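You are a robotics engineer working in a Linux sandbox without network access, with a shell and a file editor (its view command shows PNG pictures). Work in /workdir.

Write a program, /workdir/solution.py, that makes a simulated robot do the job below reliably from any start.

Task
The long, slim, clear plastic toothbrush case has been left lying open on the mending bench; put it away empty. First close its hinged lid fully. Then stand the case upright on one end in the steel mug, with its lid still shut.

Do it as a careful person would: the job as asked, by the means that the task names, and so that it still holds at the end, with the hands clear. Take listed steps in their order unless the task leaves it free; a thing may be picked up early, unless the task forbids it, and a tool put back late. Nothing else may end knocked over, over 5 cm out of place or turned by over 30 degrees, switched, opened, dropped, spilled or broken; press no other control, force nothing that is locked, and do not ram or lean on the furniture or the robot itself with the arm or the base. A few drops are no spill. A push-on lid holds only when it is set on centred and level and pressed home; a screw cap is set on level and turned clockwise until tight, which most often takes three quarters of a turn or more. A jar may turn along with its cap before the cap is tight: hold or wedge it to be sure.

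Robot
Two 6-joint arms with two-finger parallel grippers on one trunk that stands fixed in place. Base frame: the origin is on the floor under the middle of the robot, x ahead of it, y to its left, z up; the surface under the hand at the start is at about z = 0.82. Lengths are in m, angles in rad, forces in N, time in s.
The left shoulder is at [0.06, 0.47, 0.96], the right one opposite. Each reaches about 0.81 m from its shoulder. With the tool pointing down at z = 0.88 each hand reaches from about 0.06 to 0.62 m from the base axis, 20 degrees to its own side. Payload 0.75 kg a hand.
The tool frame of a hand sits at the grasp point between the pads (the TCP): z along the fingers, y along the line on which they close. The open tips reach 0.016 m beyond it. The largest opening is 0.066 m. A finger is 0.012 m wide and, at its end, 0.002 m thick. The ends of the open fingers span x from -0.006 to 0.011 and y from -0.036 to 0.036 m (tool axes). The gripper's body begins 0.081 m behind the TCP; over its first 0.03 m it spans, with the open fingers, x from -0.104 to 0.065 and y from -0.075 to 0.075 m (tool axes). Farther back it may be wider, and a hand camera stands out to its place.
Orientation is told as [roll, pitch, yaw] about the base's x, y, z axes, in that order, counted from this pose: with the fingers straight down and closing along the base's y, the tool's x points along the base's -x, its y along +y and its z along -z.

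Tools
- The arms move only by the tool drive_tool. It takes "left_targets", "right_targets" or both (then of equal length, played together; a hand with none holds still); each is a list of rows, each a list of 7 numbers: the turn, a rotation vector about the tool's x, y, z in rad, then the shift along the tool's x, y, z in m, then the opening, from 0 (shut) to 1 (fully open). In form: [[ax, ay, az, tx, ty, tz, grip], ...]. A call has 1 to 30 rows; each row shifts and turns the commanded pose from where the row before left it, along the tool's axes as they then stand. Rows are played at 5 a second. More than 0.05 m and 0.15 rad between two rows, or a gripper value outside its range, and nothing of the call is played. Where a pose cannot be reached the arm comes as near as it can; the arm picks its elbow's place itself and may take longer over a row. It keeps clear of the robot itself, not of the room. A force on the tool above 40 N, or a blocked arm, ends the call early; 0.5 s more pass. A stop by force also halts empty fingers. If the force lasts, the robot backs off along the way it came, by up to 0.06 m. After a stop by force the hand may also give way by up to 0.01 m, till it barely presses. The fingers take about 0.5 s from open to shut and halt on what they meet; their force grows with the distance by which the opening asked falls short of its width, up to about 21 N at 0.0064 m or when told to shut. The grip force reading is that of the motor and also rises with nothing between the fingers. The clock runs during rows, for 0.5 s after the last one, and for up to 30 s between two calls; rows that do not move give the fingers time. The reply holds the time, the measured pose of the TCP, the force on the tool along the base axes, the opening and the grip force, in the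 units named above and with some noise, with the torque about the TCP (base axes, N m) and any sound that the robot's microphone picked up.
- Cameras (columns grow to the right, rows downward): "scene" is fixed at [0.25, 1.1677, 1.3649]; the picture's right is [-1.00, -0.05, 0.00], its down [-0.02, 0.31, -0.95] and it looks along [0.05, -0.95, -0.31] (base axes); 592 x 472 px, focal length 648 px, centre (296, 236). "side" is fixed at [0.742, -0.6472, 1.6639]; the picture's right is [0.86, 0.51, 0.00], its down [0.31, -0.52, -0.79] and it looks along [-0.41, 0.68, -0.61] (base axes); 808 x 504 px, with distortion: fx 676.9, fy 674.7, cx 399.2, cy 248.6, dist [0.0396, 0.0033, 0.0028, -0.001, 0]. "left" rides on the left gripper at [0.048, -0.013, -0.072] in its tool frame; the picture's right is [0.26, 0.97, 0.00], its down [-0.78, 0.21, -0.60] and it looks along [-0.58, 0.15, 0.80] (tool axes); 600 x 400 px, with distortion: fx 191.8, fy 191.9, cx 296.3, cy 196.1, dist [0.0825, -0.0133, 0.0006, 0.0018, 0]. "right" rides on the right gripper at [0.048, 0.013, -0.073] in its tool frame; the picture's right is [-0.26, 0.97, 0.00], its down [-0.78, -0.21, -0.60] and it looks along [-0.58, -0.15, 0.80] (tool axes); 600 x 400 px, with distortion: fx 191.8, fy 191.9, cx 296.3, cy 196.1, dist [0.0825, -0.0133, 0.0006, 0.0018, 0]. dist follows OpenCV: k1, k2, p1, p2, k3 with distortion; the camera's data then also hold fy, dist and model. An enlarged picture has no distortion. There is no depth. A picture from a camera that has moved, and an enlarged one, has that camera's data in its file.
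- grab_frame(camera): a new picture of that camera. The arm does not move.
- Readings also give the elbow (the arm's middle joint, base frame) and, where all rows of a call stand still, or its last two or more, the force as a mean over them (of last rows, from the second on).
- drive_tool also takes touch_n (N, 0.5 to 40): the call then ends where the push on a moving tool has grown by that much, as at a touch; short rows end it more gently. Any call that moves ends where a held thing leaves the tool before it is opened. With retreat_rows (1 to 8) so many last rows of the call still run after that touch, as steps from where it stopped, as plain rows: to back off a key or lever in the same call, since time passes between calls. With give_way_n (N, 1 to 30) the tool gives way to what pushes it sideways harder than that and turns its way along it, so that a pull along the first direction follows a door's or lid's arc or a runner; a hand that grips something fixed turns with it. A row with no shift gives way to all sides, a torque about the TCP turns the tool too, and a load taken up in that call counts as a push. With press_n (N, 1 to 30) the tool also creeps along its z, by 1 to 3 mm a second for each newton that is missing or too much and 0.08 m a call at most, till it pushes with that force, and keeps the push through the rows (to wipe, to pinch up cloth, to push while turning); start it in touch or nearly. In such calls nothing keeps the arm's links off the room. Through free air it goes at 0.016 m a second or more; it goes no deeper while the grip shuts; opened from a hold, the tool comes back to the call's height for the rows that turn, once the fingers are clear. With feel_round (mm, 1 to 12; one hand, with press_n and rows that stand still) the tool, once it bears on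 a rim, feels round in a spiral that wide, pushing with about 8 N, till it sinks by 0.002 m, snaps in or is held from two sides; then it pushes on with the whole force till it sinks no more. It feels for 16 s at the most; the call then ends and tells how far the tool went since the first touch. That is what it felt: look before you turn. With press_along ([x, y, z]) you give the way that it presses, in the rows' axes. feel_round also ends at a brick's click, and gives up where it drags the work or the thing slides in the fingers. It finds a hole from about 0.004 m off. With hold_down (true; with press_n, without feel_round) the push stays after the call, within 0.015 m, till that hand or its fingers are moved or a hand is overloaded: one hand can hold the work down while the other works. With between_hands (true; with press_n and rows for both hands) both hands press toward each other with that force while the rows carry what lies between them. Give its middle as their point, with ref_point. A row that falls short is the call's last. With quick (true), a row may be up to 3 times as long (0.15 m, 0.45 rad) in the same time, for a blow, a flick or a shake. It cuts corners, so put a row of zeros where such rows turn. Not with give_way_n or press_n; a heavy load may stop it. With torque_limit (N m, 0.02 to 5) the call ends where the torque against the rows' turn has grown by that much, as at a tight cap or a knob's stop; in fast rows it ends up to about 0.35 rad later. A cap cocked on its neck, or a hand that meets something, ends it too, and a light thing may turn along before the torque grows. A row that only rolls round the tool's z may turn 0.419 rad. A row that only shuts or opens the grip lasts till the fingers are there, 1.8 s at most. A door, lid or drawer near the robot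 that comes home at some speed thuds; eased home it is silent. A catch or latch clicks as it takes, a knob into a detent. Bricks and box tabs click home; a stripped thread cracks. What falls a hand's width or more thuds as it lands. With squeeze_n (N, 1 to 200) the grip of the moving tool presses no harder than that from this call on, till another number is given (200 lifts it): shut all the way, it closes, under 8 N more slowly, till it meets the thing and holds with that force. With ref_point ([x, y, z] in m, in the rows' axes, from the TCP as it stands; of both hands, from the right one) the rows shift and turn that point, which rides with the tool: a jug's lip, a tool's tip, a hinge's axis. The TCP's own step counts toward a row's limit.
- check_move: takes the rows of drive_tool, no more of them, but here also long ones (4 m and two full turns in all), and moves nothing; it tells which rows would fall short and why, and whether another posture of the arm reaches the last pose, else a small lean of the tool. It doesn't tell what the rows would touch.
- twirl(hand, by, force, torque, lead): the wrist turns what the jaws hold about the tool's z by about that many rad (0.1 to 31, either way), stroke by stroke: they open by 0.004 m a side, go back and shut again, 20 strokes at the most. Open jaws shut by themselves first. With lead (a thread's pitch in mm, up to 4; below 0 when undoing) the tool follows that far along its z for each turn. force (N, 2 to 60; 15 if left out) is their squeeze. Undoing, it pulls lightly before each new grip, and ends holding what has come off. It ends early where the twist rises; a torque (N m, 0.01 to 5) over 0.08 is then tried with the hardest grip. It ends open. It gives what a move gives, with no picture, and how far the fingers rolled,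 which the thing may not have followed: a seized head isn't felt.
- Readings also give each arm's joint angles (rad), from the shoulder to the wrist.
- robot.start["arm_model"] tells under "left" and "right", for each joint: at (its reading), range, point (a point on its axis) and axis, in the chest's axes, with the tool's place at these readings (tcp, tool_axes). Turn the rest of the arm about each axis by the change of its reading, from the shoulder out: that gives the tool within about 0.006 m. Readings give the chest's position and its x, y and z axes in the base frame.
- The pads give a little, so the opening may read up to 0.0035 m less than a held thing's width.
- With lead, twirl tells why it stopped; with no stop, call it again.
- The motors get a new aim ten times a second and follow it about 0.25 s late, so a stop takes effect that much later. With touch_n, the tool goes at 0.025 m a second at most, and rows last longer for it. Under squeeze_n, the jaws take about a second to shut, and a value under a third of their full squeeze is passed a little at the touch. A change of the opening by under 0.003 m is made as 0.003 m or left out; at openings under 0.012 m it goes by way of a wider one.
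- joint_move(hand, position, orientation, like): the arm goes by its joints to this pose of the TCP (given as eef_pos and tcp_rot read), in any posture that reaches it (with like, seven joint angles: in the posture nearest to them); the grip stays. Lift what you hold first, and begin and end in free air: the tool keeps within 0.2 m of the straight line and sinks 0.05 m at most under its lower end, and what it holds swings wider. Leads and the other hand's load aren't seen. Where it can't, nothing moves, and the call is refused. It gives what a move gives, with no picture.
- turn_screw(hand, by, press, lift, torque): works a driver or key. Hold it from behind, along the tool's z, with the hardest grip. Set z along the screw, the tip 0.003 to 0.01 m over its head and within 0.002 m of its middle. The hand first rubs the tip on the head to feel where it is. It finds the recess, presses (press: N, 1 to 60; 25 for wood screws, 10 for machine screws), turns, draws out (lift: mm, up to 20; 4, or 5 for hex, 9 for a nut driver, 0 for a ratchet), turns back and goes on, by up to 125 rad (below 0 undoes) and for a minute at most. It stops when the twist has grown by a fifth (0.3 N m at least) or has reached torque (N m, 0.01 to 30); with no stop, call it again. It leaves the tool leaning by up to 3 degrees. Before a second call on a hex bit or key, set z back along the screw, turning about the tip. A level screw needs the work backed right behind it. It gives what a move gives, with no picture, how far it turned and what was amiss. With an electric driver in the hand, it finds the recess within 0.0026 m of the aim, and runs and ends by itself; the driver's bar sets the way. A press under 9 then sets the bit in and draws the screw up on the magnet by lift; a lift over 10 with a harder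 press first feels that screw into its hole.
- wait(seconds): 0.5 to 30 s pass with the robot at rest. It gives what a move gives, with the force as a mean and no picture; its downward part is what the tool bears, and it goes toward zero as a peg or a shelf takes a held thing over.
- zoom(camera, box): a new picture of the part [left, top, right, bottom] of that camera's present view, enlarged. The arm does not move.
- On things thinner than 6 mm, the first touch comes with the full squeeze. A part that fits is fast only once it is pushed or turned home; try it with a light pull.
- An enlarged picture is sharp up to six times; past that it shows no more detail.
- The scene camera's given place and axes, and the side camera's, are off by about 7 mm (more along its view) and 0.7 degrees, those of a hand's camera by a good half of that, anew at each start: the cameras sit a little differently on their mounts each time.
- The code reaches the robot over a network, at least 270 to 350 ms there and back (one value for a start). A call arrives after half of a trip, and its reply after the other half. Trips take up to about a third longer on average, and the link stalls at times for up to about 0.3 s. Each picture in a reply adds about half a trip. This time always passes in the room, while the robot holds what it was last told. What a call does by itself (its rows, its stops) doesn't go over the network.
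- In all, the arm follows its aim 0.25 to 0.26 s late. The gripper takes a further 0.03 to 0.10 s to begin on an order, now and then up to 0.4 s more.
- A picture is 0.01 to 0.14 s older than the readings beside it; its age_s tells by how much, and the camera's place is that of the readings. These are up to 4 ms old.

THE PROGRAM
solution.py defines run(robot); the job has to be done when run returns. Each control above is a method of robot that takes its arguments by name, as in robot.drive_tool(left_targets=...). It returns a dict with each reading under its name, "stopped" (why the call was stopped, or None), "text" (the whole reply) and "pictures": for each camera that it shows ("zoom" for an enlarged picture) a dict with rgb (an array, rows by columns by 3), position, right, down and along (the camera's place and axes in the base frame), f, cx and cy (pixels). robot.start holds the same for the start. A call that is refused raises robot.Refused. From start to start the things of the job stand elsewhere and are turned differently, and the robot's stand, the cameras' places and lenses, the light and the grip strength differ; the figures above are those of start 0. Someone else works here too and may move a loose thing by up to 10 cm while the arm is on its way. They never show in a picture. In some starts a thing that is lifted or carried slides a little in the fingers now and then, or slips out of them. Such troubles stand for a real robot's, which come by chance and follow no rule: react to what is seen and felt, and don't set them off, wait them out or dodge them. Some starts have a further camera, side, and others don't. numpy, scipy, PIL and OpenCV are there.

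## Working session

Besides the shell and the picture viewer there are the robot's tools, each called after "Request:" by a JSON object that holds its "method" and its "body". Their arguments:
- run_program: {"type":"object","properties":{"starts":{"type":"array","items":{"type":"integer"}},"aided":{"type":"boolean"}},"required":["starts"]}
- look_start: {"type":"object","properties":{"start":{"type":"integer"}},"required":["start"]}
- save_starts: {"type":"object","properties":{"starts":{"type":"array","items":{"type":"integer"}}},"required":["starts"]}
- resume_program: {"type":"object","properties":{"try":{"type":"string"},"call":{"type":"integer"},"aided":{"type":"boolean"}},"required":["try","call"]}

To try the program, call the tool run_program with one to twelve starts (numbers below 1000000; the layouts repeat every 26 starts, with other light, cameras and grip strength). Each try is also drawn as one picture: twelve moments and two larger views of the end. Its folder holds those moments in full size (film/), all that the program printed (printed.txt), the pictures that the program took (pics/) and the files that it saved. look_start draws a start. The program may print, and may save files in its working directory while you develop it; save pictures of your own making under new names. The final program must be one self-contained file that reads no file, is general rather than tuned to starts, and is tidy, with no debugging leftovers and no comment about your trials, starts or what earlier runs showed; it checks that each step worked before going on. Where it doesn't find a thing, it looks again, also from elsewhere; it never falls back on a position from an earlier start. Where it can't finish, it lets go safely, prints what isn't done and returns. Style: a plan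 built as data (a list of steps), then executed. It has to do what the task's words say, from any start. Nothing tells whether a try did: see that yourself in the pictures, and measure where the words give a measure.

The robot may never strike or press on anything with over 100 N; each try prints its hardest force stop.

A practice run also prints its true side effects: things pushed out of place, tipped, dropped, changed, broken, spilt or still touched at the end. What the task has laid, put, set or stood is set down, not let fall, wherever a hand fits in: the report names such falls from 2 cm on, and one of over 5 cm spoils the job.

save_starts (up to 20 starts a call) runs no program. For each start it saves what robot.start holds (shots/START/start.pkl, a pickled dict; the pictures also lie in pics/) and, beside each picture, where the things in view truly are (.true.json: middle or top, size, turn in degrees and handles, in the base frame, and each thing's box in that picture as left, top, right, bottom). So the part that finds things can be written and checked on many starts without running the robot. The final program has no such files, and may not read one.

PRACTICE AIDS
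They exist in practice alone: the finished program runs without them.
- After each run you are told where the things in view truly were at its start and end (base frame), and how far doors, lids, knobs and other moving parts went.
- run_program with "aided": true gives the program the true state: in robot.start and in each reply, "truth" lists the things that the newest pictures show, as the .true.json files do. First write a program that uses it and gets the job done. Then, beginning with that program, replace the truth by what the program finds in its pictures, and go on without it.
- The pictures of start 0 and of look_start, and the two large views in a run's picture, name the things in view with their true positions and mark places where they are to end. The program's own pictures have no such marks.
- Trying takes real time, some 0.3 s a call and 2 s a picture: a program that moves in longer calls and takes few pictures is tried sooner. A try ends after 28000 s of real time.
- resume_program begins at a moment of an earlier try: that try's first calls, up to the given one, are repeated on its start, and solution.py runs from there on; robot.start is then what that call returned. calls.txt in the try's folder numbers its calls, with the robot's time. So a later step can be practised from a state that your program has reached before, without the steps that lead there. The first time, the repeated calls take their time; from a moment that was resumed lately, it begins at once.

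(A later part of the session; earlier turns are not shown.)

Request:
{"method": "run_program", "body": {"starts": [1,3,4,14,15,16], "aided": true}}

```text
start 1: the program ran to its end; ended at 166 s after 97 calls; force stops 0; side effects: none; picture: runs/014_start1/film.png
truly, at the start (base frame, m): travel case lid middle [0.371, -0.033, 0.856], turned to 110.0 degrees (shut 0.0, open 110.0); toothbrush travel case middle [0.403, -0.027, 0.831], turned 100.0 degrees; steel mug middle [0.369, 0.304, 0.864], turned 29.0 degrees; toothbrush middle [0.308, -0.3, 0.828], turned 90.0 degrees; thread tension dial middle [0.689, 0.155, 1.058], turned to 90.0 degrees (shut 0.0, open 180.0); denim patch middle [0.604, 0.227, 0.821], its own corners [[0.558, 0.289, 0.821], [0.563, 0.169, 0.822], [0.647, 0.166, 0.821], [0.642, 0.286, 0.821]], 100% lying open; sewing start button middle [0.697, 0.148, 1.01], slid to -0.0 (shut 0.0, open 0.003); stitch length dial middle [0.684, -0.125, 1.053], turned to 60.0 degrees (shut 0.0, open 180.0); bobbin middle [0.575, 0.36, 0.826], turned 90.0 degrees; notions tray middle [0.595, -0.13, 0.83], turned -90.0 degrees; spare bobbin middle [0.572, 0.4, 0.826], turned 90.0 degrees; striped hem sample middle [0.603, 0.027, 0.821], its own corners [[0.57, 0.097, 0.822], [0.561, -0.032, 0.822], [0.634, -0.043, 0.821], [0.643, 0.087, 0.821]], 100% lying open; thimble middle [0.563, -0.27, 0.831], turned 90.0 degrees; sewing machine power switch middle [0.687, -0.118, 0.92], slid to 0.0 (shut 0.0, open 0.014)
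truly, at the end (base frame, m): travel case lid middle [0.381, 0.306, 0.921], turned to 0.0 degrees (shut 0.0, open 110.0); toothbrush travel case middle [0.4, 0.314, 0.921], turned 114.0 degrees; steel mug middle [0.369, 0.304, 0.864], turned 29.0 degrees; toothbrush middle [0.308, -0.3, 0.828], turned 90.0 degrees
truly, parts that move: travel case lid turns from 0 (shut) to 110 (open) degrees: 110 at the start, -0 to 110 on the way, 0 at the end; thread tension dial turns from 0 (shut) to 180 (open) degrees: 90 at the start, 90 to 90 on the way, 90 at the end; sewing start button slides from 0 (shut) to 3 (open) mm: -0 at the start, -0 to -0 on the way, -0 at the end; stitch length dial turns from 0 (shut) to 180 (open) degrees: 60 at the start, 60 to 60 on the way, 60 at the end; sewing machine power switch slides from 0 (shut) to 14 (open) mm: 0 at the start, 0 to 0 on the way, 0 at the end; ultrasonic start button slides from 0 (shut) to 3 (open) mm: -0 at the start, -0 to -0 on the way, -0 at the end; sewing hand wheel turns from 0 (shut) to 360 (open) degrees: -0 at the start, -0 to -0 on the way, -0 at the end; needle bar slides from 0 (shut) to 10 (open) mm: 0 at the start, 0 to 0 on the way, 0 at the end
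Done: the case is shut and stands in the mug.

start 3: the program ran to its end; ended at 205 s after 117 calls; force stops 0; side effects: none; picture: runs/014_start3/film.png
truly, at the start (base frame, m): travel case lid middle [0.401, 0.04, 0.856], turned to 110.0 degrees (shut 0.0, open 110.0); toothbrush travel case middle [0.411, 0.009, 0.831], turned 18.0 degrees; steel mug middle [0.433, 0.329, 0.864], turned 24.0 degrees; toothbrush middle [0.42, -0.246, 0.828], turned 90.0 degrees; bobbin middle [0.575, 0.26, 0.826], turned 90.0 degrees; spare bobbin middle [0.572, 0.3, 0.826], turned 90.0 degrees; thread spool middle [0.575, 0.37, 0.845], turned 90.0 degrees; denim patch middle [0.603, 0.127, 0.821], its own corners [[0.558, 0.189, 0.821], [0.563, 0.069, 0.822], [0.647, 0.066, 0.821], [0.642, 0.186, 0.821]], 100% lying open; thread tension dial middle [0.689, 0.055, 1.058], turned to 90.0 degrees (shut 0.0, open 180.0); striped hem sample middle [0.603, -0.073, 0.821], its own corners [[0.57, -0.003, 0.822], [0.561, -0.132, 0.822], [0.634, -0.143, 0.821], [0.643, -0.013, 0.821]], 100% lying open; sewing start button middle [0.697, 0.048, 1.01], slid to -0.0 (shut 0.0, open 0.003); bobbin winder switch middle [0.642, 0.337, 0.872], slid to 0.0 (shut 0.0, open 0.014); thread spool middle [0.575, 0.42, 0.845], turned 90.0 degrees; stitch length dial middle [0.684, -0.225, 1.053], turned to 60.0 degrees (shut 0.0, open 180.0); notions tray middle [0.595, -0.23, 0.83], turned -90.0 degrees
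truly, at the end (base frame, m): travel case lid middle [0.445, 0.334, 0.921], turned to 0.0 degrees (shut 0.0, open 110.0); toothbrush travel case middle [0.462, 0.345, 0.921], turned -159.0 degrees; steel mug middle [0.433, 0.329, 0.864], turned 24.0 degrees; toothbrush middle [0.42, -0.246, 0.828], turned 90.0 degrees
truly, parts that move: travel case lid turns from 0 (shut) to 110 (open) degrees: 110 at the start, -0 to 110 on the way, 0 at the end; thread tension dial turns from 0 (shut) to 180 (open) degrees: 90 at the start, 90 to 90 on the way, 90 at the end; sewing start button slides from 0 (shut) to 3 (open) mm: -0 at the start, -0 to -0 on the way, -0 at the end; bobbin winder switch slides from 0 (shut) to 14 (open) mm: 0 at the start, 0 to 0 on the way, 0 at the end; stitch length dial turns from 0 (shut) to 180 (open) degrees: 60 at the start, 60 to 60 on the way, 60 at the end; needle bar slides from 0 (shut) to 10 (open) mm: 0 at the start, 0 to 0 on the way, 0 at the end; sewing machine power switch slides from 0 (shut) to 14 (open) mm: 0 at the start, 0 to 0 on the way, 0 at the end; presser foot lever slides from 0 (shut) to 14 (open) mm: 0 at the start, 0 to 0 on the way, 0 at the end
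fold: the case is not where it was
Done: the case is shut and stands in the mug.

start 4: the program ran to its end; ended at 156 s after 95 calls; force stops 0; side effects: none; picture: runs/014_start4/film.png
truly, at the start (base frame, m): travel case lid middle [0.324, -0.076, 0.856], turned to 110.0 degrees (shut 0.0, open 110.0); toothbrush travel case middle [0.356, -0.085, 0.831], turned 75.0 degrees; steel mug middle [0.337, 0.238, 0.864], turned -82.0 degrees; toothbrush middle [0.42, -0.235, 0.828], turned 90.0 degrees; stitch length dial middle [0.684, -0.225, 1.053], turned to 60.0 degrees (shut 0.0, open 180.0); thread tension dial middle [0.689, 0.055, 1.058], turned to 90.0 degrees (shut 0.0, open 180.0); notions tray middle [0.595, -0.23, 0.83], turned -90.0 degrees; sewing start button middle [0.697, 0.048, 1.01], slid to -0.0 (shut 0.0, open 0.003); denim patch middle [0.603, 0.127, 0.821], its own corners [[0.558, 0.189, 0.821], [0.563, 0.069, 0.822], [0.647, 0.066, 0.821], [0.642, 0.186, 0.821]], 100% lying open; thimble middle [0.563, -0.37, 0.831], turned 90.0 degrees; sewing machine power switch middle [0.688, -0.218, 0.92], slid to 0.0 (shut 0.0, open 0.014); bobbin middle [0.575, 0.26, 0.826], turned 90.0 degrees; striped hem sample middle [0.603, -0.073, 0.821], its own corners [[0.57, -0.003, 0.822], [0.561, -0.132, 0.822], [0.634, -0.143, 0.821], [0.643, -0.013, 0.821]], 100% lying open
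truly, at the end (base frame, m): travel case lid middle [0.327, 0.211, 0.921], turned to 0.0 degrees (shut 0.0, open 110.0); toothbrush travel case middle [0.347, 0.213, 0.921], turned 79.0 degrees; steel mug middle [0.337, 0.238, 0.864], turned -82.0 degrees; toothbrush middle [0.42, -0.235, 0.828], turned 90.0 degrees
truly, parts that move: travel case lid turns from 0 (shut) to 110 (open) degrees: 110 at the start, -0 to 110 on the way, 0 at the end; stitch length dial turns from 0 (shut) to 180 (open) degrees: 60 at the start, 60 to 60 on the way, 60 at the end; thread tension dial turns from 0 (shut) to 180 (open) degrees: 90 at the start, 90 to 90 on the way, 90 at the end; sewing start button slides from 0 (shut) to 3 (open) mm: -0 at the start, -0 to -0 on the way, -0 at the end; sewing machine power switch slides from 0 (shut) to 14 (open) mm: 0 at the start, 0 to 0 on the way, 0 at the end; needle bar slides from 0 (shut) to 10 (open) mm: 0 at the start, 0 to 0 on the way, 0 at the end; presser foot lever slides from 0 (shut) to 14 (open) mm: 0 at the start, 0 to 0 on the way, 0 at the end; bobbin winder switch slides from 0 (shut) to 14 (open) mm: 0 at the start, 0 to 0 on the way, 0 at the end
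Done: the case is shut and stands in the mug.

start 14: the program ran to its end; ended at 175 s after 107 calls; force stops 0; side effects: none; picture: runs/014_start14/film.png
truly, at the start (base frame, m): travel case lid middle [0.378, -0.117, 0.856], turned to 110.0 degrees (shut 0.0, open 110.0); toothbrush travel case middle [0.404, -0.137, 0.831], turned 51.0 degrees; steel mug middle [0.348, 0.123, 0.864], turned -93.0 degrees; toothbrush middle [0.42, -0.437, 0.828], turned 90.0 degrees; thimble middle [0.563, -0.27, 0.831], turned 90.0 degrees; ultrasonic start button middle [0.582, -0.42, 0.873], slid to -0.0 (shut 0.0, open 0.003); brass button middle [0.59, -0.25, 0.824], turned 90.0 degrees; stitch length dial middle [0.684, -0.125, 1.053], turned to 60.0 degrees (shut 0.0, open 180.0); notions tray middle [0.595, -0.13, 0.83], turned -90.0 degrees; coat button middle [0.63, -0.225, 0.822], turned 90.0 degrees; ultrasonic bath middle [0.655, -0.37, 0.878], turned -90.0 degrees; thread tension dial middle [0.689, 0.155, 1.058], turned to 90.0 degrees (shut 0.0, open 180.0); sewing machine power switch middle [0.687, -0.118, 0.92], slid to 0.0 (shut 0.0, open 0.014); striped hem sample middle [0.603, 0.027, 0.821], its own corners [[0.57, 0.097, 0.822], [0.561, -0.032, 0.822], [0.634, -0.043, 0.821], [0.643, 0.087, 0.821]], 100% lying open; sewing start button middle [0.697, 0.148, 1.01], slid to -0.0 (shut 0.0, open 0.003); sewing hand wheel middle [0.765, -0.199, 1.035], turned to -0.0 degrees (shut 0.0, open 360.0)
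truly, at the end (base frame, m): travel case lid middle [0.335, 0.091, 0.921], turned to 0.0 degrees (shut 0.0, open 110.0); toothbrush travel case middle [0.352, 0.102, 0.921], turned -49.0 degrees; steel mug middle [0.348, 0.123, 0.864], turned -93.0 degrees; toothbrush middle [0.42, -0.437, 0.828], turned 90.0 degrees
truly, parts that move: travel case lid turns from 0 (shut) to 110 (open) degrees: 110 at the start, -0 to 110 on the way, 0 at the end; ultrasonic start button slides from 0 (shut) to 3 (open) mm: -0 at the start, -0 to -0 on the way, -0 at the end; stitch length dial turns from 0 (shut) to 180 (open) degrees: 60 at the start, 60 to 60 on the way, 60 at the end; thread tension dial turns from 0 (shut) to 180 (open) degrees: 90 at the start, 90 to 90 on the way, 90 at the end; sewing machine power switch slides from 0 (shut) to 14 (open) mm: 0 at the start, 0 to 0 on the way, 0 at the end; sewing start button slides from 0 (shut) to 3 (open) mm: -0 at the start, -0 to -0 on the way, -0 at the end; sewing hand wheel turns from 0 (shut) to 360 (open) degrees: -0 at the start, -0 to -0 on the way, -0 at the end; needle bar slides from 0 (shut) to 10 (open) mm: 0 at the start, 0 to 0 on the way, 0 at the end
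fold: the case is not where it was
Done: the case is shut and stands in the mug.

start 15: the program ran to its end; ended at 224 s after 133 calls; force stops 0; side effects: none; picture: runs/014_start15/film.png
truly, at the start (base frame, m): travel case lid middle [0.403, 0.077, 0.856], turned to 110.0 degrees (shut 0.0, open 110.0); toothbrush travel case middle [0.387, 0.106, 0.831], turned -151.0 degrees; steel mug middle [0.395, 0.326, 0.864], turned -66.0 degrees; thread spool middle [0.575, 0.42, 0.845], turned 90.0 degrees; thread spool middle [0.575, 0.47, 0.845], turned 90.0 degrees; spare bobbin middle [0.572, 0.35, 0.826], turned 90.0 degrees; bobbin winder switch middle [0.642, 0.387, 0.872], slid to 0.0 (shut 0.0, open 0.014); bobbin middle [0.575, 0.31, 0.826], turned 90.0 degrees; cloth-wrapped button blank middle [0.585, 0.532, 0.828], turned 90.0 degrees; cloth-wrapped button blank middle [0.585, 0.568, 0.828], turned 90.0 degrees; cloth-wrapped button blank middle [0.62, 0.532, 0.828], turned 90.0 degrees; blanks tray middle [0.62, 0.55, 0.827], turned 0.0 degrees; ultrasonic start button middle [0.582, -0.47, 0.873], slid to -0.0 (shut 0.0, open 0.003); bobbin winder middle [0.675, 0.38, 0.858], turned -90.0 degrees; cloth-wrapped button blank middle [0.62, 0.568, 0.828], turned 90.0 degrees; winder chuck middle [0.695, 0.34, 0.869], turned to 0.0 degrees (shut 0.0, open 360.0)
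truly, at the end (base frame, m): travel case lid middle [0.404, 0.32, 0.921], turned to 0.0 degrees (shut 0.0, open 110.0); toothbrush travel case middle [0.409, 0.3, 0.921], turned -76.0 degrees; steel mug middle [0.395, 0.326, 0.864], turned -66.0 degrees; toothbrush middle [0.42, -0.184, 0.828], turned 90.0 degrees
truly, parts that move: travel case lid turns from 0 (shut) to 110 (open) degrees: 110 at the start, -0 to 110 on the way, 0 at the end; bobbin winder switch slides from 0 (shut) to 14 (open) mm: 0 at the start, 0 to 0 on the way, 0 at the end; ultrasonic start button slides from 0 (shut) to 3 (open) mm: -0 at the start, -0 to -0 on the way, -0 at the end; winder chuck turns from 0 (shut) to 360 (open) degrees: 0 at the start, 0 to 0 on the way, 0 at the end; thread tension dial turns from 0 (shut) to 180 (open) degrees: 90 at the start, 90 to 90 on the way, 90 at the end; stitch length dial turns from 0 (shut) to 180 (open) degrees: 60 at the start, 60 to 60 on the way, 60 at the end; sewing start button slides from 0 (shut) to 3 (open) mm: -0 at the start, -0 to -0 on the way, -0 at the end; needle bar slides from 0 (shut) to 10 (open) mm: 0 at the start, 0 to 0 on the way, 0 at the end
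press: the case is not where it was
press: the catch did not click
Done: the case is shut and stands in the mug.

start 16: the program ran to its end; ended at 315 s after 164 calls; force stops 0; side effects: none; picture: runs/014_start16/film.png
truly, at the start (base frame, m): travel case lid middle [0.437, -0.044, 0.856], turned to 110.0 degrees (shut 0.0, open 110.0); toothbrush travel case middle [0.412, -0.065, 0.831], turned -49.0 degrees; steel mug middle [0.504, 0.268, 0.864], turned -11.0 degrees; toothbrush middle [0.47, -0.294, 0.828], turned 90.0 degrees; bobbin middle [0.625, 0.26, 0.826], turned 90.0 degrees; spare bobbin middle [0.622, 0.3, 0.826], turned 90.0 degrees; denim patch middle [0.653, 0.127, 0.821], its own corners [[0.608, 0.189, 0.821], [0.613, 0.069, 0.822], [0.697, 0.066, 0.821], [0.692, 0.186, 0.821]], 100% lying open; thread tension dial middle [0.739, 0.055, 1.058], turned to 90.0 degrees (shut 0.0, open 180.0); thread spool middle [0.625, 0.37, 0.845], turned 90.0 degrees
truly, at the end (base frame, m): travel case lid middle [0.522, 0.277, 0.921], turned to 0.0 degrees (shut 0.0, open 110.0); toothbrush travel case middle [0.53, 0.258, 0.921], turned 0.0 degrees; steel mug middle [0.504, 0.268, 0.864], turned -12.0 degrees; toothbrush middle [0.47, -0.294, 0.828], turned 90.0 degrees
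truly, parts that move: travel case lid turns from 0 (shut) to 110 (open) degrees: 110 at the start, -0 to 110 on the way, 0 at the end; thread tension dial turns from 0 (shut) to 180 (open) degrees: 90 at the start, 90 to 90 on the way, 90 at the end; sewing start button slides from 0 (shut) to 3 (open) mm: -0 at the start, -0 to -0 on the way, -0 at the end; needle bar slides from 0 (shut) to 10 (open) mm: 0 at the start, 0 to 0 on the way, 0 at the end; sewing machine power switch slides from 0 (shut) to 14 (open) mm: 0 at the start, 0 to 0 on the way, 0 at the end; stitch length dial turns from 0 (shut) to 180 (open) degrees: 60 at the start, 60 to 60 on the way, 60 at the end; presser foot lever slides from 0 (shut) to 14 (open) mm: 0 at the start, 0 to 0 on the way, 0 at the end; bobbin winder switch slides from 0 (shut) to 14 (open) mm: 0 at the start, 0 to 0 on the way, 0 at the end
fold: the lid did not stay folded
press: the case is not where it was
press: the case is not where it was
Done: the case is shut and stands in the mug.
```

```bash
cd /workdir; ls; wc -l src/*.py final.py; ls runs; ls runs/014
```

```text
build.sh
camerr.py
chk.py
ev.py
ev2.py
ev3.py
ev4.py
final.py
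last.sh
lg.py
mont.py
old
pics
runs
shots
solution.py
src
start0
summ.py
t.py
t10.py
t11.py
t12.py
t2.py
t3.py
t4.py
t5.py
t6.py
t7.py
t8.py
t9.py
tplan.py
tv.py
v
   167 src/a_geom.py
    95 src/b_arm.py
   409 src/c_see.py
   284 src/d_plan.py
   396 src/e_job.py
    71 src/x_dev.py
  1351 final.py
  2773 total
003_start0
004_start11
005_start11
006_start11
006_start8
007_start11
008_start11
009_start13
009_start5
009_start9
010_start11
010_start13
010_start9
011_start0
011_start12
011_start2
011_start9
012_start0
012_start12
012_start2
012_start9
013_start1
013_start10
013_start3
013_start4
013_start5
013_start6
013_start7
013_start8
014_start1
014_start14
014_start15
014_start16
014_start3
014_start4ls: cannot access 'runs/014': No such file or directory
```

```bash
cd /workdir; cat src/a_geom.py src/b_arm.py
```

```text
"""Close the toothbrush case and stand it in the steel mug.

The lid is pinched and folded forward while the tray bears on the bench, then
pressed home with the fingertips. The shut case is gripped across its width,
turned upright and lowered into the mug under the eye of the hand camera.
"""
from collections import namedtuple
from contextlib import suppress
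from dataclasses import dataclass, replace
from itertools import chain, product

import cv2
import numpy as np
from scipy import ndimage
from scipy.spatial.transform import Rotation

TABLE = 0.82
LENGTH, WIDTH, TRAY, LID = 0.194, 0.036, 0.022, 0.011
MUG_RADIUS, MUG_HEIGHT, MUG_DEPTH, HANDLE = 0.035, 0.088, 0.081, 0.046
TIP, JAWS = 0.016, 0.066
BACK_LIMIT = 0.61

DEG = np.pi / 180
FOLDED, LAID = 68 * DEG, 22 * DEG
UP = np.array([0.0, 0.0, 1.0])
TOOL_DOWN = np.diag([-1.0, 1.0, -1.0])


class Setback(Exception):
    """A step did not have the effect that it should have."""


class Impasse(Setback):
    """No plan keeps the margins that are asked for."""


# ---------------------------------------------------------------- geometry

def about(axis, angle):
    """Rotation matrices about coordinate axis 0, 1 or 2."""
    i, j = (axis + 1) % 3, (axis + 2) % 3
    matrix = np.zeros(np.shape(angle) + (3, 3))
    matrix[..., axis, axis] = 1
    matrix[..., i, i] = matrix[..., j, j] = np.cos(angle)
    matrix[..., j, i] = np.sin(angle)
    matrix[..., i, j] = -np.sin(angle)
    return matrix


def rx(angle):
    return about(0, angle)


def ry(angle):
    return about(1, angle)


def rz(angle):
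    return about(2, angle)


def turn(vector):
    return Rotation.from_rotvec(vector).as_matrix()


def wrap(angle):
    return (angle + np.pi) % (2 * np.pi) - np.pi


def norm(vectors):
    return np.linalg.norm(vectors, axis=-1)


class Pose:
    """A rigid frame, or an array of them: position p and rotation R."""

    def __init__(self, p=(0, 0, 0), R=np.eye(3)):
        self.p, self.R = np.asarray(p, float), np.asarray(R, float)

    @staticmethod
    def stack(poses):
        return Pose([pose.p for pose in poses], [pose.R for pose in poses])

    def __getitem__(self, index):
        return Pose(self.p[index], self.R[index])

    def __matmul__(self, other):
        return Pose(self.p + (self.R @ other.p[..., None])[..., 0], self.R @ other.R)

    def __add__(self, shift):
        return Pose(self.p + shift, self.R)

    def inverse(self):
        return Pose(-self.p @ self.R, self.R.T)

    def place(self, points):
        return self.p[..., None, :] + points @ np.swapaxes(self.R, -1, -2)

    def towards(self, other, step, angle=0.09):
        """Evenly spaced frames after this one, up to and with the other."""
        swing = Rotation.from_matrix(other.R @ self.R.T).as_rotvec()
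        count = int(np.ceil(max(1, norm(other.p - self.p) / step, norm(swing) / angle)))
        share = np.arange(1, count + 1)[:, None] / count
        return Pose(self.p + share * (other.p - self.p), turn(share * swing) @ self.R)


def camera_of(picture):
    return Pose(picture["position"], np.column_stack([picture[axis] for axis in ("right", "down", "along")]))


class Kinematics:
    """Closed-form kinematics of one arm, with the elbow up and the wrist bent down."""

    JOINTS = [0, 1, 3, 4, 5, 6]
    FLANGE = np.array([[0.0, 0, 1], [0, 1, 0], [-1, 0, 0]])

    def __init__(self, model, chest):
        points, at = np.array(model["point"]) + chest, model["at"]
        self.side = np.sign(model["axis"][0][2])
        self.shoulder = points[1]
        outward = rz(self.side * at[0])[:, 0]
        upper, fore = points[3] - points[1], points[5] - points[3]
        self.upper, self.fore = norm(upper), norm(fore)
        self.hand = norm(np.array(model["tcp"]) + chest - points[5])
        self.upper_zero = np.arctan2(upper[2], upper @ outward) + at[1]
        self.fore_zero = np.arctan2(fore[2], fore @ outward) + at[1] + at[3]
        self.low, self.high = np.array(model["range"])[self.JOINTS].T + [[0.12], [-0.12]]
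        self.low[4] = 0.2

    def forward(self, q):
        q = np.moveaxis(q, -1, 0)
        base = rz(self.side * q[0])
        upper = base @ ry(q[1] - self.upper_zero)
        fore = base @ ry(q[1] + q[2] - self.fore_zero)
        R = fore @ rx(self.side * q[3]) @ ry(q[4]) @ rx(self.side * q[5]) @ self.FLANGE
        wrist = self.shoulder + self.upper * upper[..., 0] + self.fore * fore[..., 0]
        return Pose(wrist + self.hand * R[..., 2], R)

    def wrist(self, pose):
        """The wrist's place as seen from the shoulder."""
        return pose.p - self.hand * pose.R[..., 2] - self.shoulder

    def inverse(self, pose):
        wrist = self.wrist(pose)
        a, b = self.upper, self.fore
        span = np.clip(norm(wrist), 0.1, a + b - 0.003)
        yaw = np.arctan2(wrist[..., 1], wrist[..., 0])
        rise = np.arctan2(wrist[..., 2], norm(wrist[..., :2]))
        upper = rise + np.arccos((a * a + span * span - b * b) / (2 * a * span))
        fore = rise - np.arccos((b * b + span * span - a * a) / (2 * b * span))
        M = np.swapaxes(rz(yaw) @ ry(-fore), -1, -2) @ pose.R @ self.FLANGE.T
        lift = self.upper_zero - upper
        return np.stack([self.side * yaw, lift, self.fore_zero - lift - fore,
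                         self.side * np.arctan2(M[..., 1, 0], -M[..., 2, 0]),
                         np.arccos(np.clip(M[..., 0, 0], -1, 1)),
                         self.side * np.arctan2(M[..., 0, 1], M[..., 0, 2])], -1)

    def strain(self, poses, spare=0.0):
        """How near a run of poses comes to the arm's limits; infinite beyond them."""
        stretch = self.upper + self.fore - 0.008 - norm(self.wrist(poses)).max()
        if stretch < spare:
            return np.inf
        q = self.inverse(poses).reshape(-1, 6)
        room = min((q - self.low).min(), (self.high - q).min())
        if room < 5 * spare or np.abs(np.diff(q, axis=0)).max(initial=0) > 2:
            return np.inf
        return np.exp(-stretch / 0.025) + np.exp(-room / 0.25)


# ---------------------------------------------------------------- the arms

class Arm:
    """One arm. It aims past each goal by what gravity and joint friction take away."""

    def __init__(self, robot, name):
        self.robot, self.name, self.reading = robot, name, robot.start
        self.kin = Kinematics(robot.start["arm_model"][name], np.array(robot.start["chest position"]))
        self.mount = self.pose.inverse() @ camera_of(robot.start["pictures"][name])
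        self.grip, self.clicked = 1.0, False
        self.restart(self.joints)

    @property
    def joints(self):
        return np.array(self.reading[self.name + "_joint angles"])[Kinematics.JOINTS]

    @property
    def pose(self):
        angles = self.reading[self.name + "_tcp_rot"]
        return Pose(self.reading[self.name + "_eef_pos"],
                    Rotation.from_euler("xyz", angles).as_matrix() @ TOOL_DOWN)

    @property
    def target(self):
        return self.kin.forward(self.goal)

    @property
    def lag(self):
        return self.pose.p - self.target.p

    @property
    def opening(self):
        return self.reading[self.name + "_grip_width"]

    @property
    def force(self):
        return self.reading[self.name + "_contact_force"]

    def losses(self, q):
        """The joints' sag and the half width of their friction bands."""
        lever = norm(self.kin.wrist(self.kin.forward(q))[:2])
        return (np.array([0, 0.004 - 0.055 * lever, -0.0065, 0, 0, 0]),
                np.array([0.0035, 0.007 + 0.02 * lever, 0.009, 0.004, 0.005, 0.004]))

    def restart(self, aim):
        self.aim, self.goal = aim, self.joints
        sag, band = self.losses(self.goal)
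        self.slack = np.clip((aim - self.goal - sag) / band, -1, 1)

    def jump(self, pose):
        """Go by the joints, which also makes the commanded pose known exactly."""
        q = self.kin.inverse(pose)
        q = q + self.losses(q)[0]
        pose = self.kin.forward(q)
        angles = Rotation.from_matrix(pose.R @ TOOL_DOWN).as_euler("xyz")
        self.reading = self.robot.joint_move(hand=self.name, position=pose.p.tolist(),
                                             orientation=angles.tolist(), like=np.insert(q, 2, 0).tolist())
        self.restart(q)

    def follow(self, path, **options):
        """Play a path of joint angles, one row for each."""
        rows, last = [], self.kin.forward(self.aim)
        for q in path:
            self.slack = np.clip(self.slack + (q - self.goal) / 0.002, -1, 1)
            sag, band = self.losses(q)
            self.goal, self.aim = q, q + sag + band * self.slack
            for pose in last.towards(self.kin.forward(self.aim), 0.048, 0.145):
                step, last = last.inverse() @ pose, pose
                rows.append([*Rotation.from_matrix(step.R).as_rotvec().tolist(), *step.p.tolist(), self.grip])
        for first in range(0, len(rows), 30):
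            self.reading = self.robot.drive_tool(**{self.name + "_targets": rows[first:first + 30]}, **options)
            text = self.reading["text"]
            self.clicked |= any(line.startswith("heard") and "click" in line for line in text.splitlines())
            if self.reading["stopped"] or "out of reach" in text:
                reason = self.reading["stopped"] or "a pose was out of reach"
                self.restart(self.joints)
                self.jump(self.pose)
                raise Setback(reason)

    def line(self, *poses, step=0.02):
        """Go through these poses in straight lines."""
        legs, last = [], self.target
        for pose in poses:
            legs += list(last.towards(pose, step))
            last = pose
        legs = Pose.stack(legs)
        if not np.isfinite(self.kin.strain(legs, -0.02)):
            raise Setback("a pose is out of reach")
        self.follow(self.kin.inverse(legs))

        self.grip = opening / JAWS
        self.follow([self.goal])
```

```bash
cd /workdir; cat src/e_job.py
```

```text
# ---------------------------------------------------------------- the job

def outlook(arm, aside=0.3, yaw=30, tilt=33):
    """A pose high over the bench's front edge. The first of them is also where the arm waits."""
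    side = np.sign(arm.kin.shoulder[1])
    return Pose([0.21, aside * side, 1.14], rz(-yaw * DEG * side) @ ry(-tilt * DEG) @ TOOL_DOWN)


OUTLOOKS = [(0.45, 0, 33), (0.1, 0, 25), (0.55, -20, 20), (0.25, 0, 45)]


class Job:
    """What is known of the case and the mug, and the steps of the work."""

    def __init__(self, robot):
        self.robot = robot
        self.arms = [Arm(robot, name) for name in ("left", "right")]
        self.planner = Planner(self.arms)
        self.arm = self.hold = self.grip = self.heading = None
        self.case, self.dead_ends = POSTURES[0], []
        self.doubts = self.presses = self.regrips = self.misses = 0

    @property
    def latched(self):
        return any(arm.clicked for arm in self.arms)

    @property
    def holding(self):
        return self.grip is not None and self.arm.opening > 0.025

    # moving and looking

    def go(self, arm, pose, load=None):
        if self.arm not in (None, arm):
            self.park()
        self.arm = arm
        arm.follow(self.planner.route(arm, pose, load))
        if norm(arm.lag) > 0.01:
            arm.jump(pose)
            arm.line(pose)

    def park(self):
        if self.arm:
            self.arm.grip = 0.0
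            self.go(self.arm, outlook(self.arm))
        self.arm = None

    def look(self, camera):
        arm = next((arm for arm in self.arms if arm.name == camera), None)
        return View(self.robot.grab_frame(camera=camera)["pictures"][camera], arm)

    def look_round(self):
        return [self.look(camera) for camera in self.robot.start["pictures"]]

    def look_closely(self, point):
        """An enlarged view of a point from the working hand."""
        arm = self.arm
        picture = self.robot.start["pictures"][arm.name]
        local = (point - (arm.pose @ arm.mount).p) @ (arm.pose @ arm.mount).R
        half, size = np.array([120, 80]), np.array(picture["rgb"].shape[1::-1])
        middle = np.clip([picture["cx"], picture["cy"]] + picture["f"] * local[:2] / local[2], half, size - half)
        box = np.r_[middle - half, middle + half].astype(int).tolist()
        return View(self.robot.zoom(camera=arm.name, box=box)["pictures"]["zoom"], arm)

    def track(self, hinge):
        """Bring the place of the case up to date from the working hand's view."""
        agreement, case = refit_case(self.look(self.arm.name), self.case, 0.014, hinge * DEG)
        if agreement < max(0.5 - 0.08 * self.doubts, 0.2):
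            self.doubts += 1
            raise Setback("the case is not where it was")
        self.case = replace(case, opening=max(case.opening, 0.0))

    def approach(self, arm, motion, hinge=0):
        """Make a motion with open fingers, looking at each of its poses and making up for what is seen."""
        arm.grip = 1.0
        self.go(arm, self.case.frame @ motion()[0])
        for stage in range(len(motion())):
            for again in range(3):
                if stage or again:
                    arm.line(self.case.frame @ motion()[stage], step=0.012)
                self.track(hinge)
                miss = (self.case.frame @ motion()[stage]).inverse() @ arm.pose
                if abs(miss.p[1]) < 0.007 and norm(miss.p) < 0.014:
                    break
        arm.line(self.case.frame @ motion()[-1], step=0.006)

    def sink(self, depths):
        """Lower the hand by these depths in turn. Tells whether it touched, and stops there."""
        arm, top, free = self.arm, self.arm.target, self.arm.lag[2]
        for depth in depths:
            arm.line(top + -depth * UP, step=0.006)
            free = min(free, arm.lag[2])
            if arm.lag[2] > 0.005 + np.clip(free, 0, 0.003):
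                return True
        return False

    def squeeze(self, *widths):
        self.arm.set_grip(0)
        if min(abs(self.arm.opening + 0.0015 - width) for width in widths) > 0.004:
            raise Setback("the fingers did not close on the case")

    def ferry(self, spot, grip):
        arm, lift = self.arm, LIFT * UP
        arm.line(arm.target + lift, spot @ grip + lift)
        self.case = self.case.at(spot)
        self.sink(LIFT + np.array([-0.018, -0.006, 0.001]))

    def let_go(self):
        """Set down what is held, open the fingers a little and draw them back."""
        arm = self.arm
        if self.holding:
            spot = self.planner.shelf(arm, self.case, self.grip)
            self.go(arm, spot @ self.grip + LIFT * UP, self.grip.inverse())
            self.case = self.case.at(spot)
            self.sink(np.arange(0.01, LIFT + 0.012, 0.005))
        self.grip = None
        if arm and arm.pose.p[2] < RIM + 0.1:
            arm.set_grip(min(arm.opening + 0.016, JAWS))
            arm.line(backed(arm.target, 0.03), backed(arm.target, 0.05) + 0.02 * UP)

    # the steps

    def unfold_arms(self):
        for arm in sorted(self.arms, key=lambda arm: norm(arm.pose.p - outlook(arm).p)):
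            arm.jump(outlook(arm))
            arm.set_grip(0)

    def survey(self):
        """Find the case and the mug with all cameras, and from further places if need be."""
        self.park()
        views, fits = self.look_round(), []
        for place, arm in [*product(OUTLOOKS, self.arms), (None, None)]:
            fits += [find_case(view, self.case) for view in views[len(fits):]]
            support, case = consensus(fits, self.dead_ends)
            lead, rim = find_mug(views)
            if arm is None or support > 0.6 and lead > 0.6:
                break
            arm.line(outlook(arm, *place), step=0.04)
            views.append(self.look(arm.name))
            arm.line(outlook(arm), step=0.04)
        if lead < 0.2:
            raise Setback("the mug is nowhere to be seen")
        self.planner.rim = rim
        if support < 0.15:
            self.dead_ends = []
            raise Setback("the case is nowhere to be seen")
        self.case = replace(self.case, z=TABLE).centred(*case.middle, case.yaw)
        self.planner.bare = bare_bench([view for view in views if view.arm], case)
        self.planner.edge = front_edge([view for view in views if view.arm][:2])

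    def locate(self):
        """Look the case over from near by, and from other sides if it does not show clearly."""
        expected, fits = self.case, []
        for slant in (0, 0, 50, -50):
            arm, pose = self.planner.view(expected.frame.p + 0.02 * UP, expected.yaw + slant * DEG)
            arm.grip = 1.0
            self.go(arm, pose)
            agreement, case = find_case(self.look(arm.name), expected)
            fits.append((agreement, case))
            if agreement < 0.4 or agreement > 0.7 and norm(case.middle - expected.middle) < 0.04:
                break
            expected = expected.centred(*case.middle, case.yaw)
        agreement, case = max(reversed(fits), key=lambda fit: min(fit[0], 0.8))
        if agreement < 0.45:
            self.dead_ends.append(self.case.middle)
            raise Setback("the case is not where it was")
        if norm(case.middle - self.case.middle) > 0.03:
            self.doubts = 0
        if self.latched and (case.opening < 40 * DEG or agreement < 0.65):
            case = replace(POSTURES[2], x=case.x, y=case.y, yaw=case.yaw)
        else:
            for arm in self.arms:
                arm.clicked = False
        self.case, self.planner.crest = case, RIM

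    def fold(self):
        """Pinch the standing flap and fold it well past the upright."""
        arm, hold, spot = self.planner.closing(self.case)
        self.approach(arm, lambda: pinching(self.case, hold), hinge=4)
        self.squeeze(self.case.flap)
        astride = pinching(self.case, hold)[-1]
        self.case = self.case.at(Pose((arm.pose @ astride.inverse()).p, self.case.frame.R))
        if spot:
            self.ferry(spot, astride)
        arm.line(*(self.case.frame @ pose for pose in folding(self.case, hold)), step=0.006)
        self.case = replace(self.case.at(self.case.frame @ Pose([0, -LEAD, 0])), opening=55 * DEG, roll=0.0)
        arm.set_grip(self.case.flap + 0.015)
        out, above = (self.case.frame @ pose for pose in leaving(self.case, hold))
        arm.line(out, step=0.01)
        arm.grip = 1.0
        arm.line(above, step=0.01)
        self.track(15)
        if self.case.opening > FOLDED:
            raise Setback("the lid did not stay folded")

    def sweep(self):
        """Stroke the flap down on to its catch."""
        arm, hold = cheapest(self.planner.holds(self.case, sweeping, 0.004), "no arm can reach the lid")
        self.approach(arm, lambda: sweeping(self.case, hold)[:1], hinge=8)
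        arm.set_grip(0)
        poses = [self.case.frame @ pose for pose in sweeping(self.case, hold)]
        arm.line(*poses[1:3], step=0.012)
        arm.line(*poses[3:], step=0.004)
        self.case = replace(self.case.at(self.case.frame @ Pose([0, -0.006, 0])), opening=8 * DEG)
        arm.line(arm.target + 0.02 * UP, self.case.frame @ pressing(self.case, hold, 0)[0])
        arm.set_grip(JAWS)
        self.track(8)
        if self.case.opening > LAID:
            raise Setback("the lid did not stay down")

    def press(self):
        """Press the flap's free edge, ever harder, until the catch clicks."""
        along = (0.026, 0.029, 0.023)[self.presses % 3]

        def motion(case, hold):
            return pressing(case, hold, along)

        arm, hold = cheapest(self.planner.holds(self.case, motion, 0.004), "no arm can reach the lid")
        self.approach(arm, lambda: motion(self.case, hold)[:2], hinge=2)
        arm.set_grip(PRONGS)
        self.presses += 1
        arm.line(*(self.case.frame @ pose for pose in motion(self.case, hold)[2:]), step=0.004)
        flat, depth = arm.target, 0.0
        while not self.latched and arm.force[2] < 37 and depth < min(0.05, arm.lag[2] + 0.012):
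            depth += np.clip((38 - arm.force[2]) / 2500, 0.0015, 0.006)
            arm.line(flat + -depth * UP, step=0.003)
        arm.line(flat + 0.002 * UP, backed(flat, 0.03), step=0.012)
        if not self.latched:
            raise Setback("the catch did not click")

    def clasp(self, arm, hold):
        self.case = replace(self.case, opening=0.0, bottom=TRAY, roll=0.0)
        self.approach(arm, lambda: gripping(self.case, hold))
        self.squeeze(WIDTH, TRAY + LID)
        seen = self.case.parts()[0].inverse() @ arm.pose
        self.grip = Pose(seen.p * [1, 0, 1], ry(np.arctan2(-seen.R[0, 2], -seen.R[2, 2])) @ rz(hold.flip) @ TOOL_DOWN)

    def relay(self):
        """Move the shut case to where a hand can take it to the mug, unless it lies so already."""
        takers = self.planner.takers()
        if any(np.isfinite(option[0]) for option in self.planner.taking(self.case.frame, takers)):
            return
        arm, hold, spot = self.planner.relaying(self.case, takers)
        self.clasp(arm, hold)
        self.ferry(spot, gripping(self.case, hold)[-1])
        self.grip = None
        self.let_go()
        self.locate()

    def take(self):
        options = self.planner.taking(self.case.frame, self.planner.takers())
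        arm, hold, end = cheapest(options, "no arm can take the case to the mug")
        self.case = replace(self.case, yaw=self.case.yaw + end)
        self.clasp(arm, hold)
        self.misses = 0
        arm.line(arm.target + 0.04 * UP, step=0.012)
        agreement, grip = fit_held(self.look(arm.name), arm.pose, self.grip)
        if agreement > 0.4:
            self.grip = grip
        slide = gripping(self.case, hold)[-1].inverse() @ self.grip
        slid = self.grip.p - gripping(self.case, hold)[-1].p
        if self.regrips < 2 and (abs(slid[0]) > 0.025 or slid[2] > 0.013 or slide.R[2, 2] < np.cos(10 * DEG)):
            self.regrips += 1
            raise Setback("the case has slid in the fingers")

    def recheck_mug(self):
        """See whether the mug has been moved meanwhile."""
        self.misses += 1
        if self.misses > 2 + self.regrips // 2:
            raise Setback("the case will not go in, held as it is")
        lead, rim = find_mug(self.look_round())
        if lead > 0.4:
            self.planner.rim = rim

    def face_mug(self):
        options = [(cost + 0.2 * self.planner.travel(self.arm, upright(self.planner.rim, heading, HOVER) @ self.grip), heading)
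                   for cost, heading in self.planner.headings(self.arm, self.grip, 0.004)]
        self.heading, = cheapest(options, "the hand cannot stand the case in the mug in this grip")

    def erect(self):
        """Turn the case upright beside the mug and see how it sits in the fingers."""
        arm = self.arm
        self.face_mug()
        for pose in self.planner.backdrops(arm, self.heading, self.grip)[:6:2]:
            self.go(arm, pose, self.grip.inverse())
            end = (arm.pose @ self.grip.inverse() @ Pose([LENGTH / 2 - 0.01, 0, TRAY])).p
            agreement, grip = fit_held(self.look_closely(end), arm.pose, self.grip)
            if agreement > 0.5:
                self.grip = grip
                break
        self.face_mug()

    def spot_rim(self, slack):
        clarity, rim = fit_rim(self.look_closely(self.planner.rim), self.planner.rim, slack)
        if clarity < max(0.36 - 0.03 * self.doubts, 0.27):
            self.doubts += 1
            self.draw_out()
            raise Setback("the mug is not where it was")
        self.planner.rim = rim

    def draw_out(self):
        """Raise the case straight up, until its lower end is well over the rim."""
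        end = (self.arm.target @ self.grip.inverse() @ Pose([LENGTH / 2, 0, 0])).p
        self.arm.line(self.arm.target + max(0.0, RIM + HOVER - end[2]) * UP, step=0.012)

    def aim(self):
        """Bring the case's lower end over the middle of the mug."""
        arm, planner = self.arm, self.planner
        self.go(arm, sighting(arm, planner.rim, self.heading) @ self.grip, self.grip.inverse())
        self.spot_rim(0.04)
        for height in (0.025, 0.012, 0.012, 0.012):
            arm.line(upright(planner.rim, self.heading, height) @ self.grip, step=0.012)
            self.spot_rim(0.015)
            miss = (upright(planner.rim, self.heading, height) @ self.grip).p - arm.pose.p
            if height < 0.02 and norm(miss[:2]) < 0.003:
                break

    def lower(self):
        """Lower the case to the mug's floor. How the rim seems to drift on the way tells the true vertical."""
        arm, planner = self.arm, self.planner
        high, first = arm.pose.p[2], planner.rim
        arm.line(upright(first, self.heading, 0.008) @ self.grip, step=0.006)
        if self.sink([0.012, 0.018, 0.024, 0.03, 0.038]):
            self.draw_out()
            raise Setback("the case met the mug's rim")
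        if self.sink([0.01, 0.02, 0.028]):
            return
        self.spot_rim(0.03)
        if norm(planner.rim[:2] - first[:2]) < 0.011:
            askew = np.clip(np.cross(UP, planner.rim - first) / (high - arm.pose.p[2]), -0.09, 0.09)
            arm.line(Pose(planner.rim, turn(askew)) @ upright(np.zeros(3), self.heading, -0.064) @ self.grip, step=0.006)
        if not self.sink(np.arange(0.008, 0.055, 0.005)):
            self.draw_out()
            raise Setback("the case did not reach the mug's floor")

    def release(self):
        arm, self.grip = self.arm, None
        self.planner.crest = TABLE + LENGTH + 0.01
        arm.set_grip(0.042)
        arm.set_grip(JAWS)
        arm.line(backed(arm.target, 0.03), backed(arm.target, 0.08), step=0.012)

    def check(self):
        """With the hands clear, see that the case rises from the mug and that it lies nowhere else."""
        views = [self.look(self.arm.name)] if self.arm else []
        self.park()
        views += self.look_round()
        if not rises_from_mug(views, self.planner.rim) or lies_apart(views, self.planner.rim):
            raise Setback("the case is not in the mug")


Step = namedtuple("Step", "name action purpose resume resume_holding due", defaults=[None, lambda job: True])
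PLAN = [
    Step("unfold", Job.unfold_arms, "clear the cameras' view", "unfold"),
    Step("survey", Job.survey, "find the case and the mug", "survey"),
    Step("locate", Job.locate, "look the case over", "survey"),
    Step("fold", Job.fold, "fold the lid forward", "locate", due=lambda job: job.case.opening > FOLDED),
    Step("sweep", Job.sweep, "lay the lid down", "locate", due=lambda job: job.case.opening > LAID),
    Step("press", Job.press, "press the lid home", "locate", due=lambda job: not job.latched),
    Step("relay", Job.relay, "bring the case within reach of the mug", "locate"),
    Step("take", Job.take, "take the case", "locate"),
    Step("recheck", Job.recheck_mug, "see where the mug is now", "survey"),
    Step("erect", Job.erect, "turn the case upright", "check"),
    Step("aim", Job.aim, "bring the case over the mug", "check", "recheck"),
    Step("lower", Job.lower, "lower the case into the mug", "check", "recheck"),
    Step("release", Job.release, "let go of the case", "check"),
    Step("check", Job.check, "see that the case stands in the mug", "survey"),
]
MAX_SETBACKS = 14


def run(robot):
    job, names = Job(robot), [step.name for step in PLAN]
    index, setbacks, troubles = 0, 0, (Setback, robot.Refused, ValueError, cv2.error)
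    while index < len(PLAN):
        step = PLAN[index]
        try:
            if step.due(job):
                step.action(job)
            index += 1
        except troubles as setback:
            print(f"{step.name}: {setback}")
            setbacks += 1
            job.planner.caution *= 0.6 if isinstance(setback, Impasse) else 1
            if job.holding and step.resume_holding and setbacks < MAX_SETBACKS:
                index = names.index(step.resume_holding)
                continue
            with suppress(*troubles):
                job.let_go()
            if setbacks == MAX_SETBACKS:
                print("Not done: " + "; ".join(step.purpose for step in PLAN[index:]) + ".")
                return
            index = names.index(step.resume)
    print("Done: the case is shut and stands in the mug.")
```

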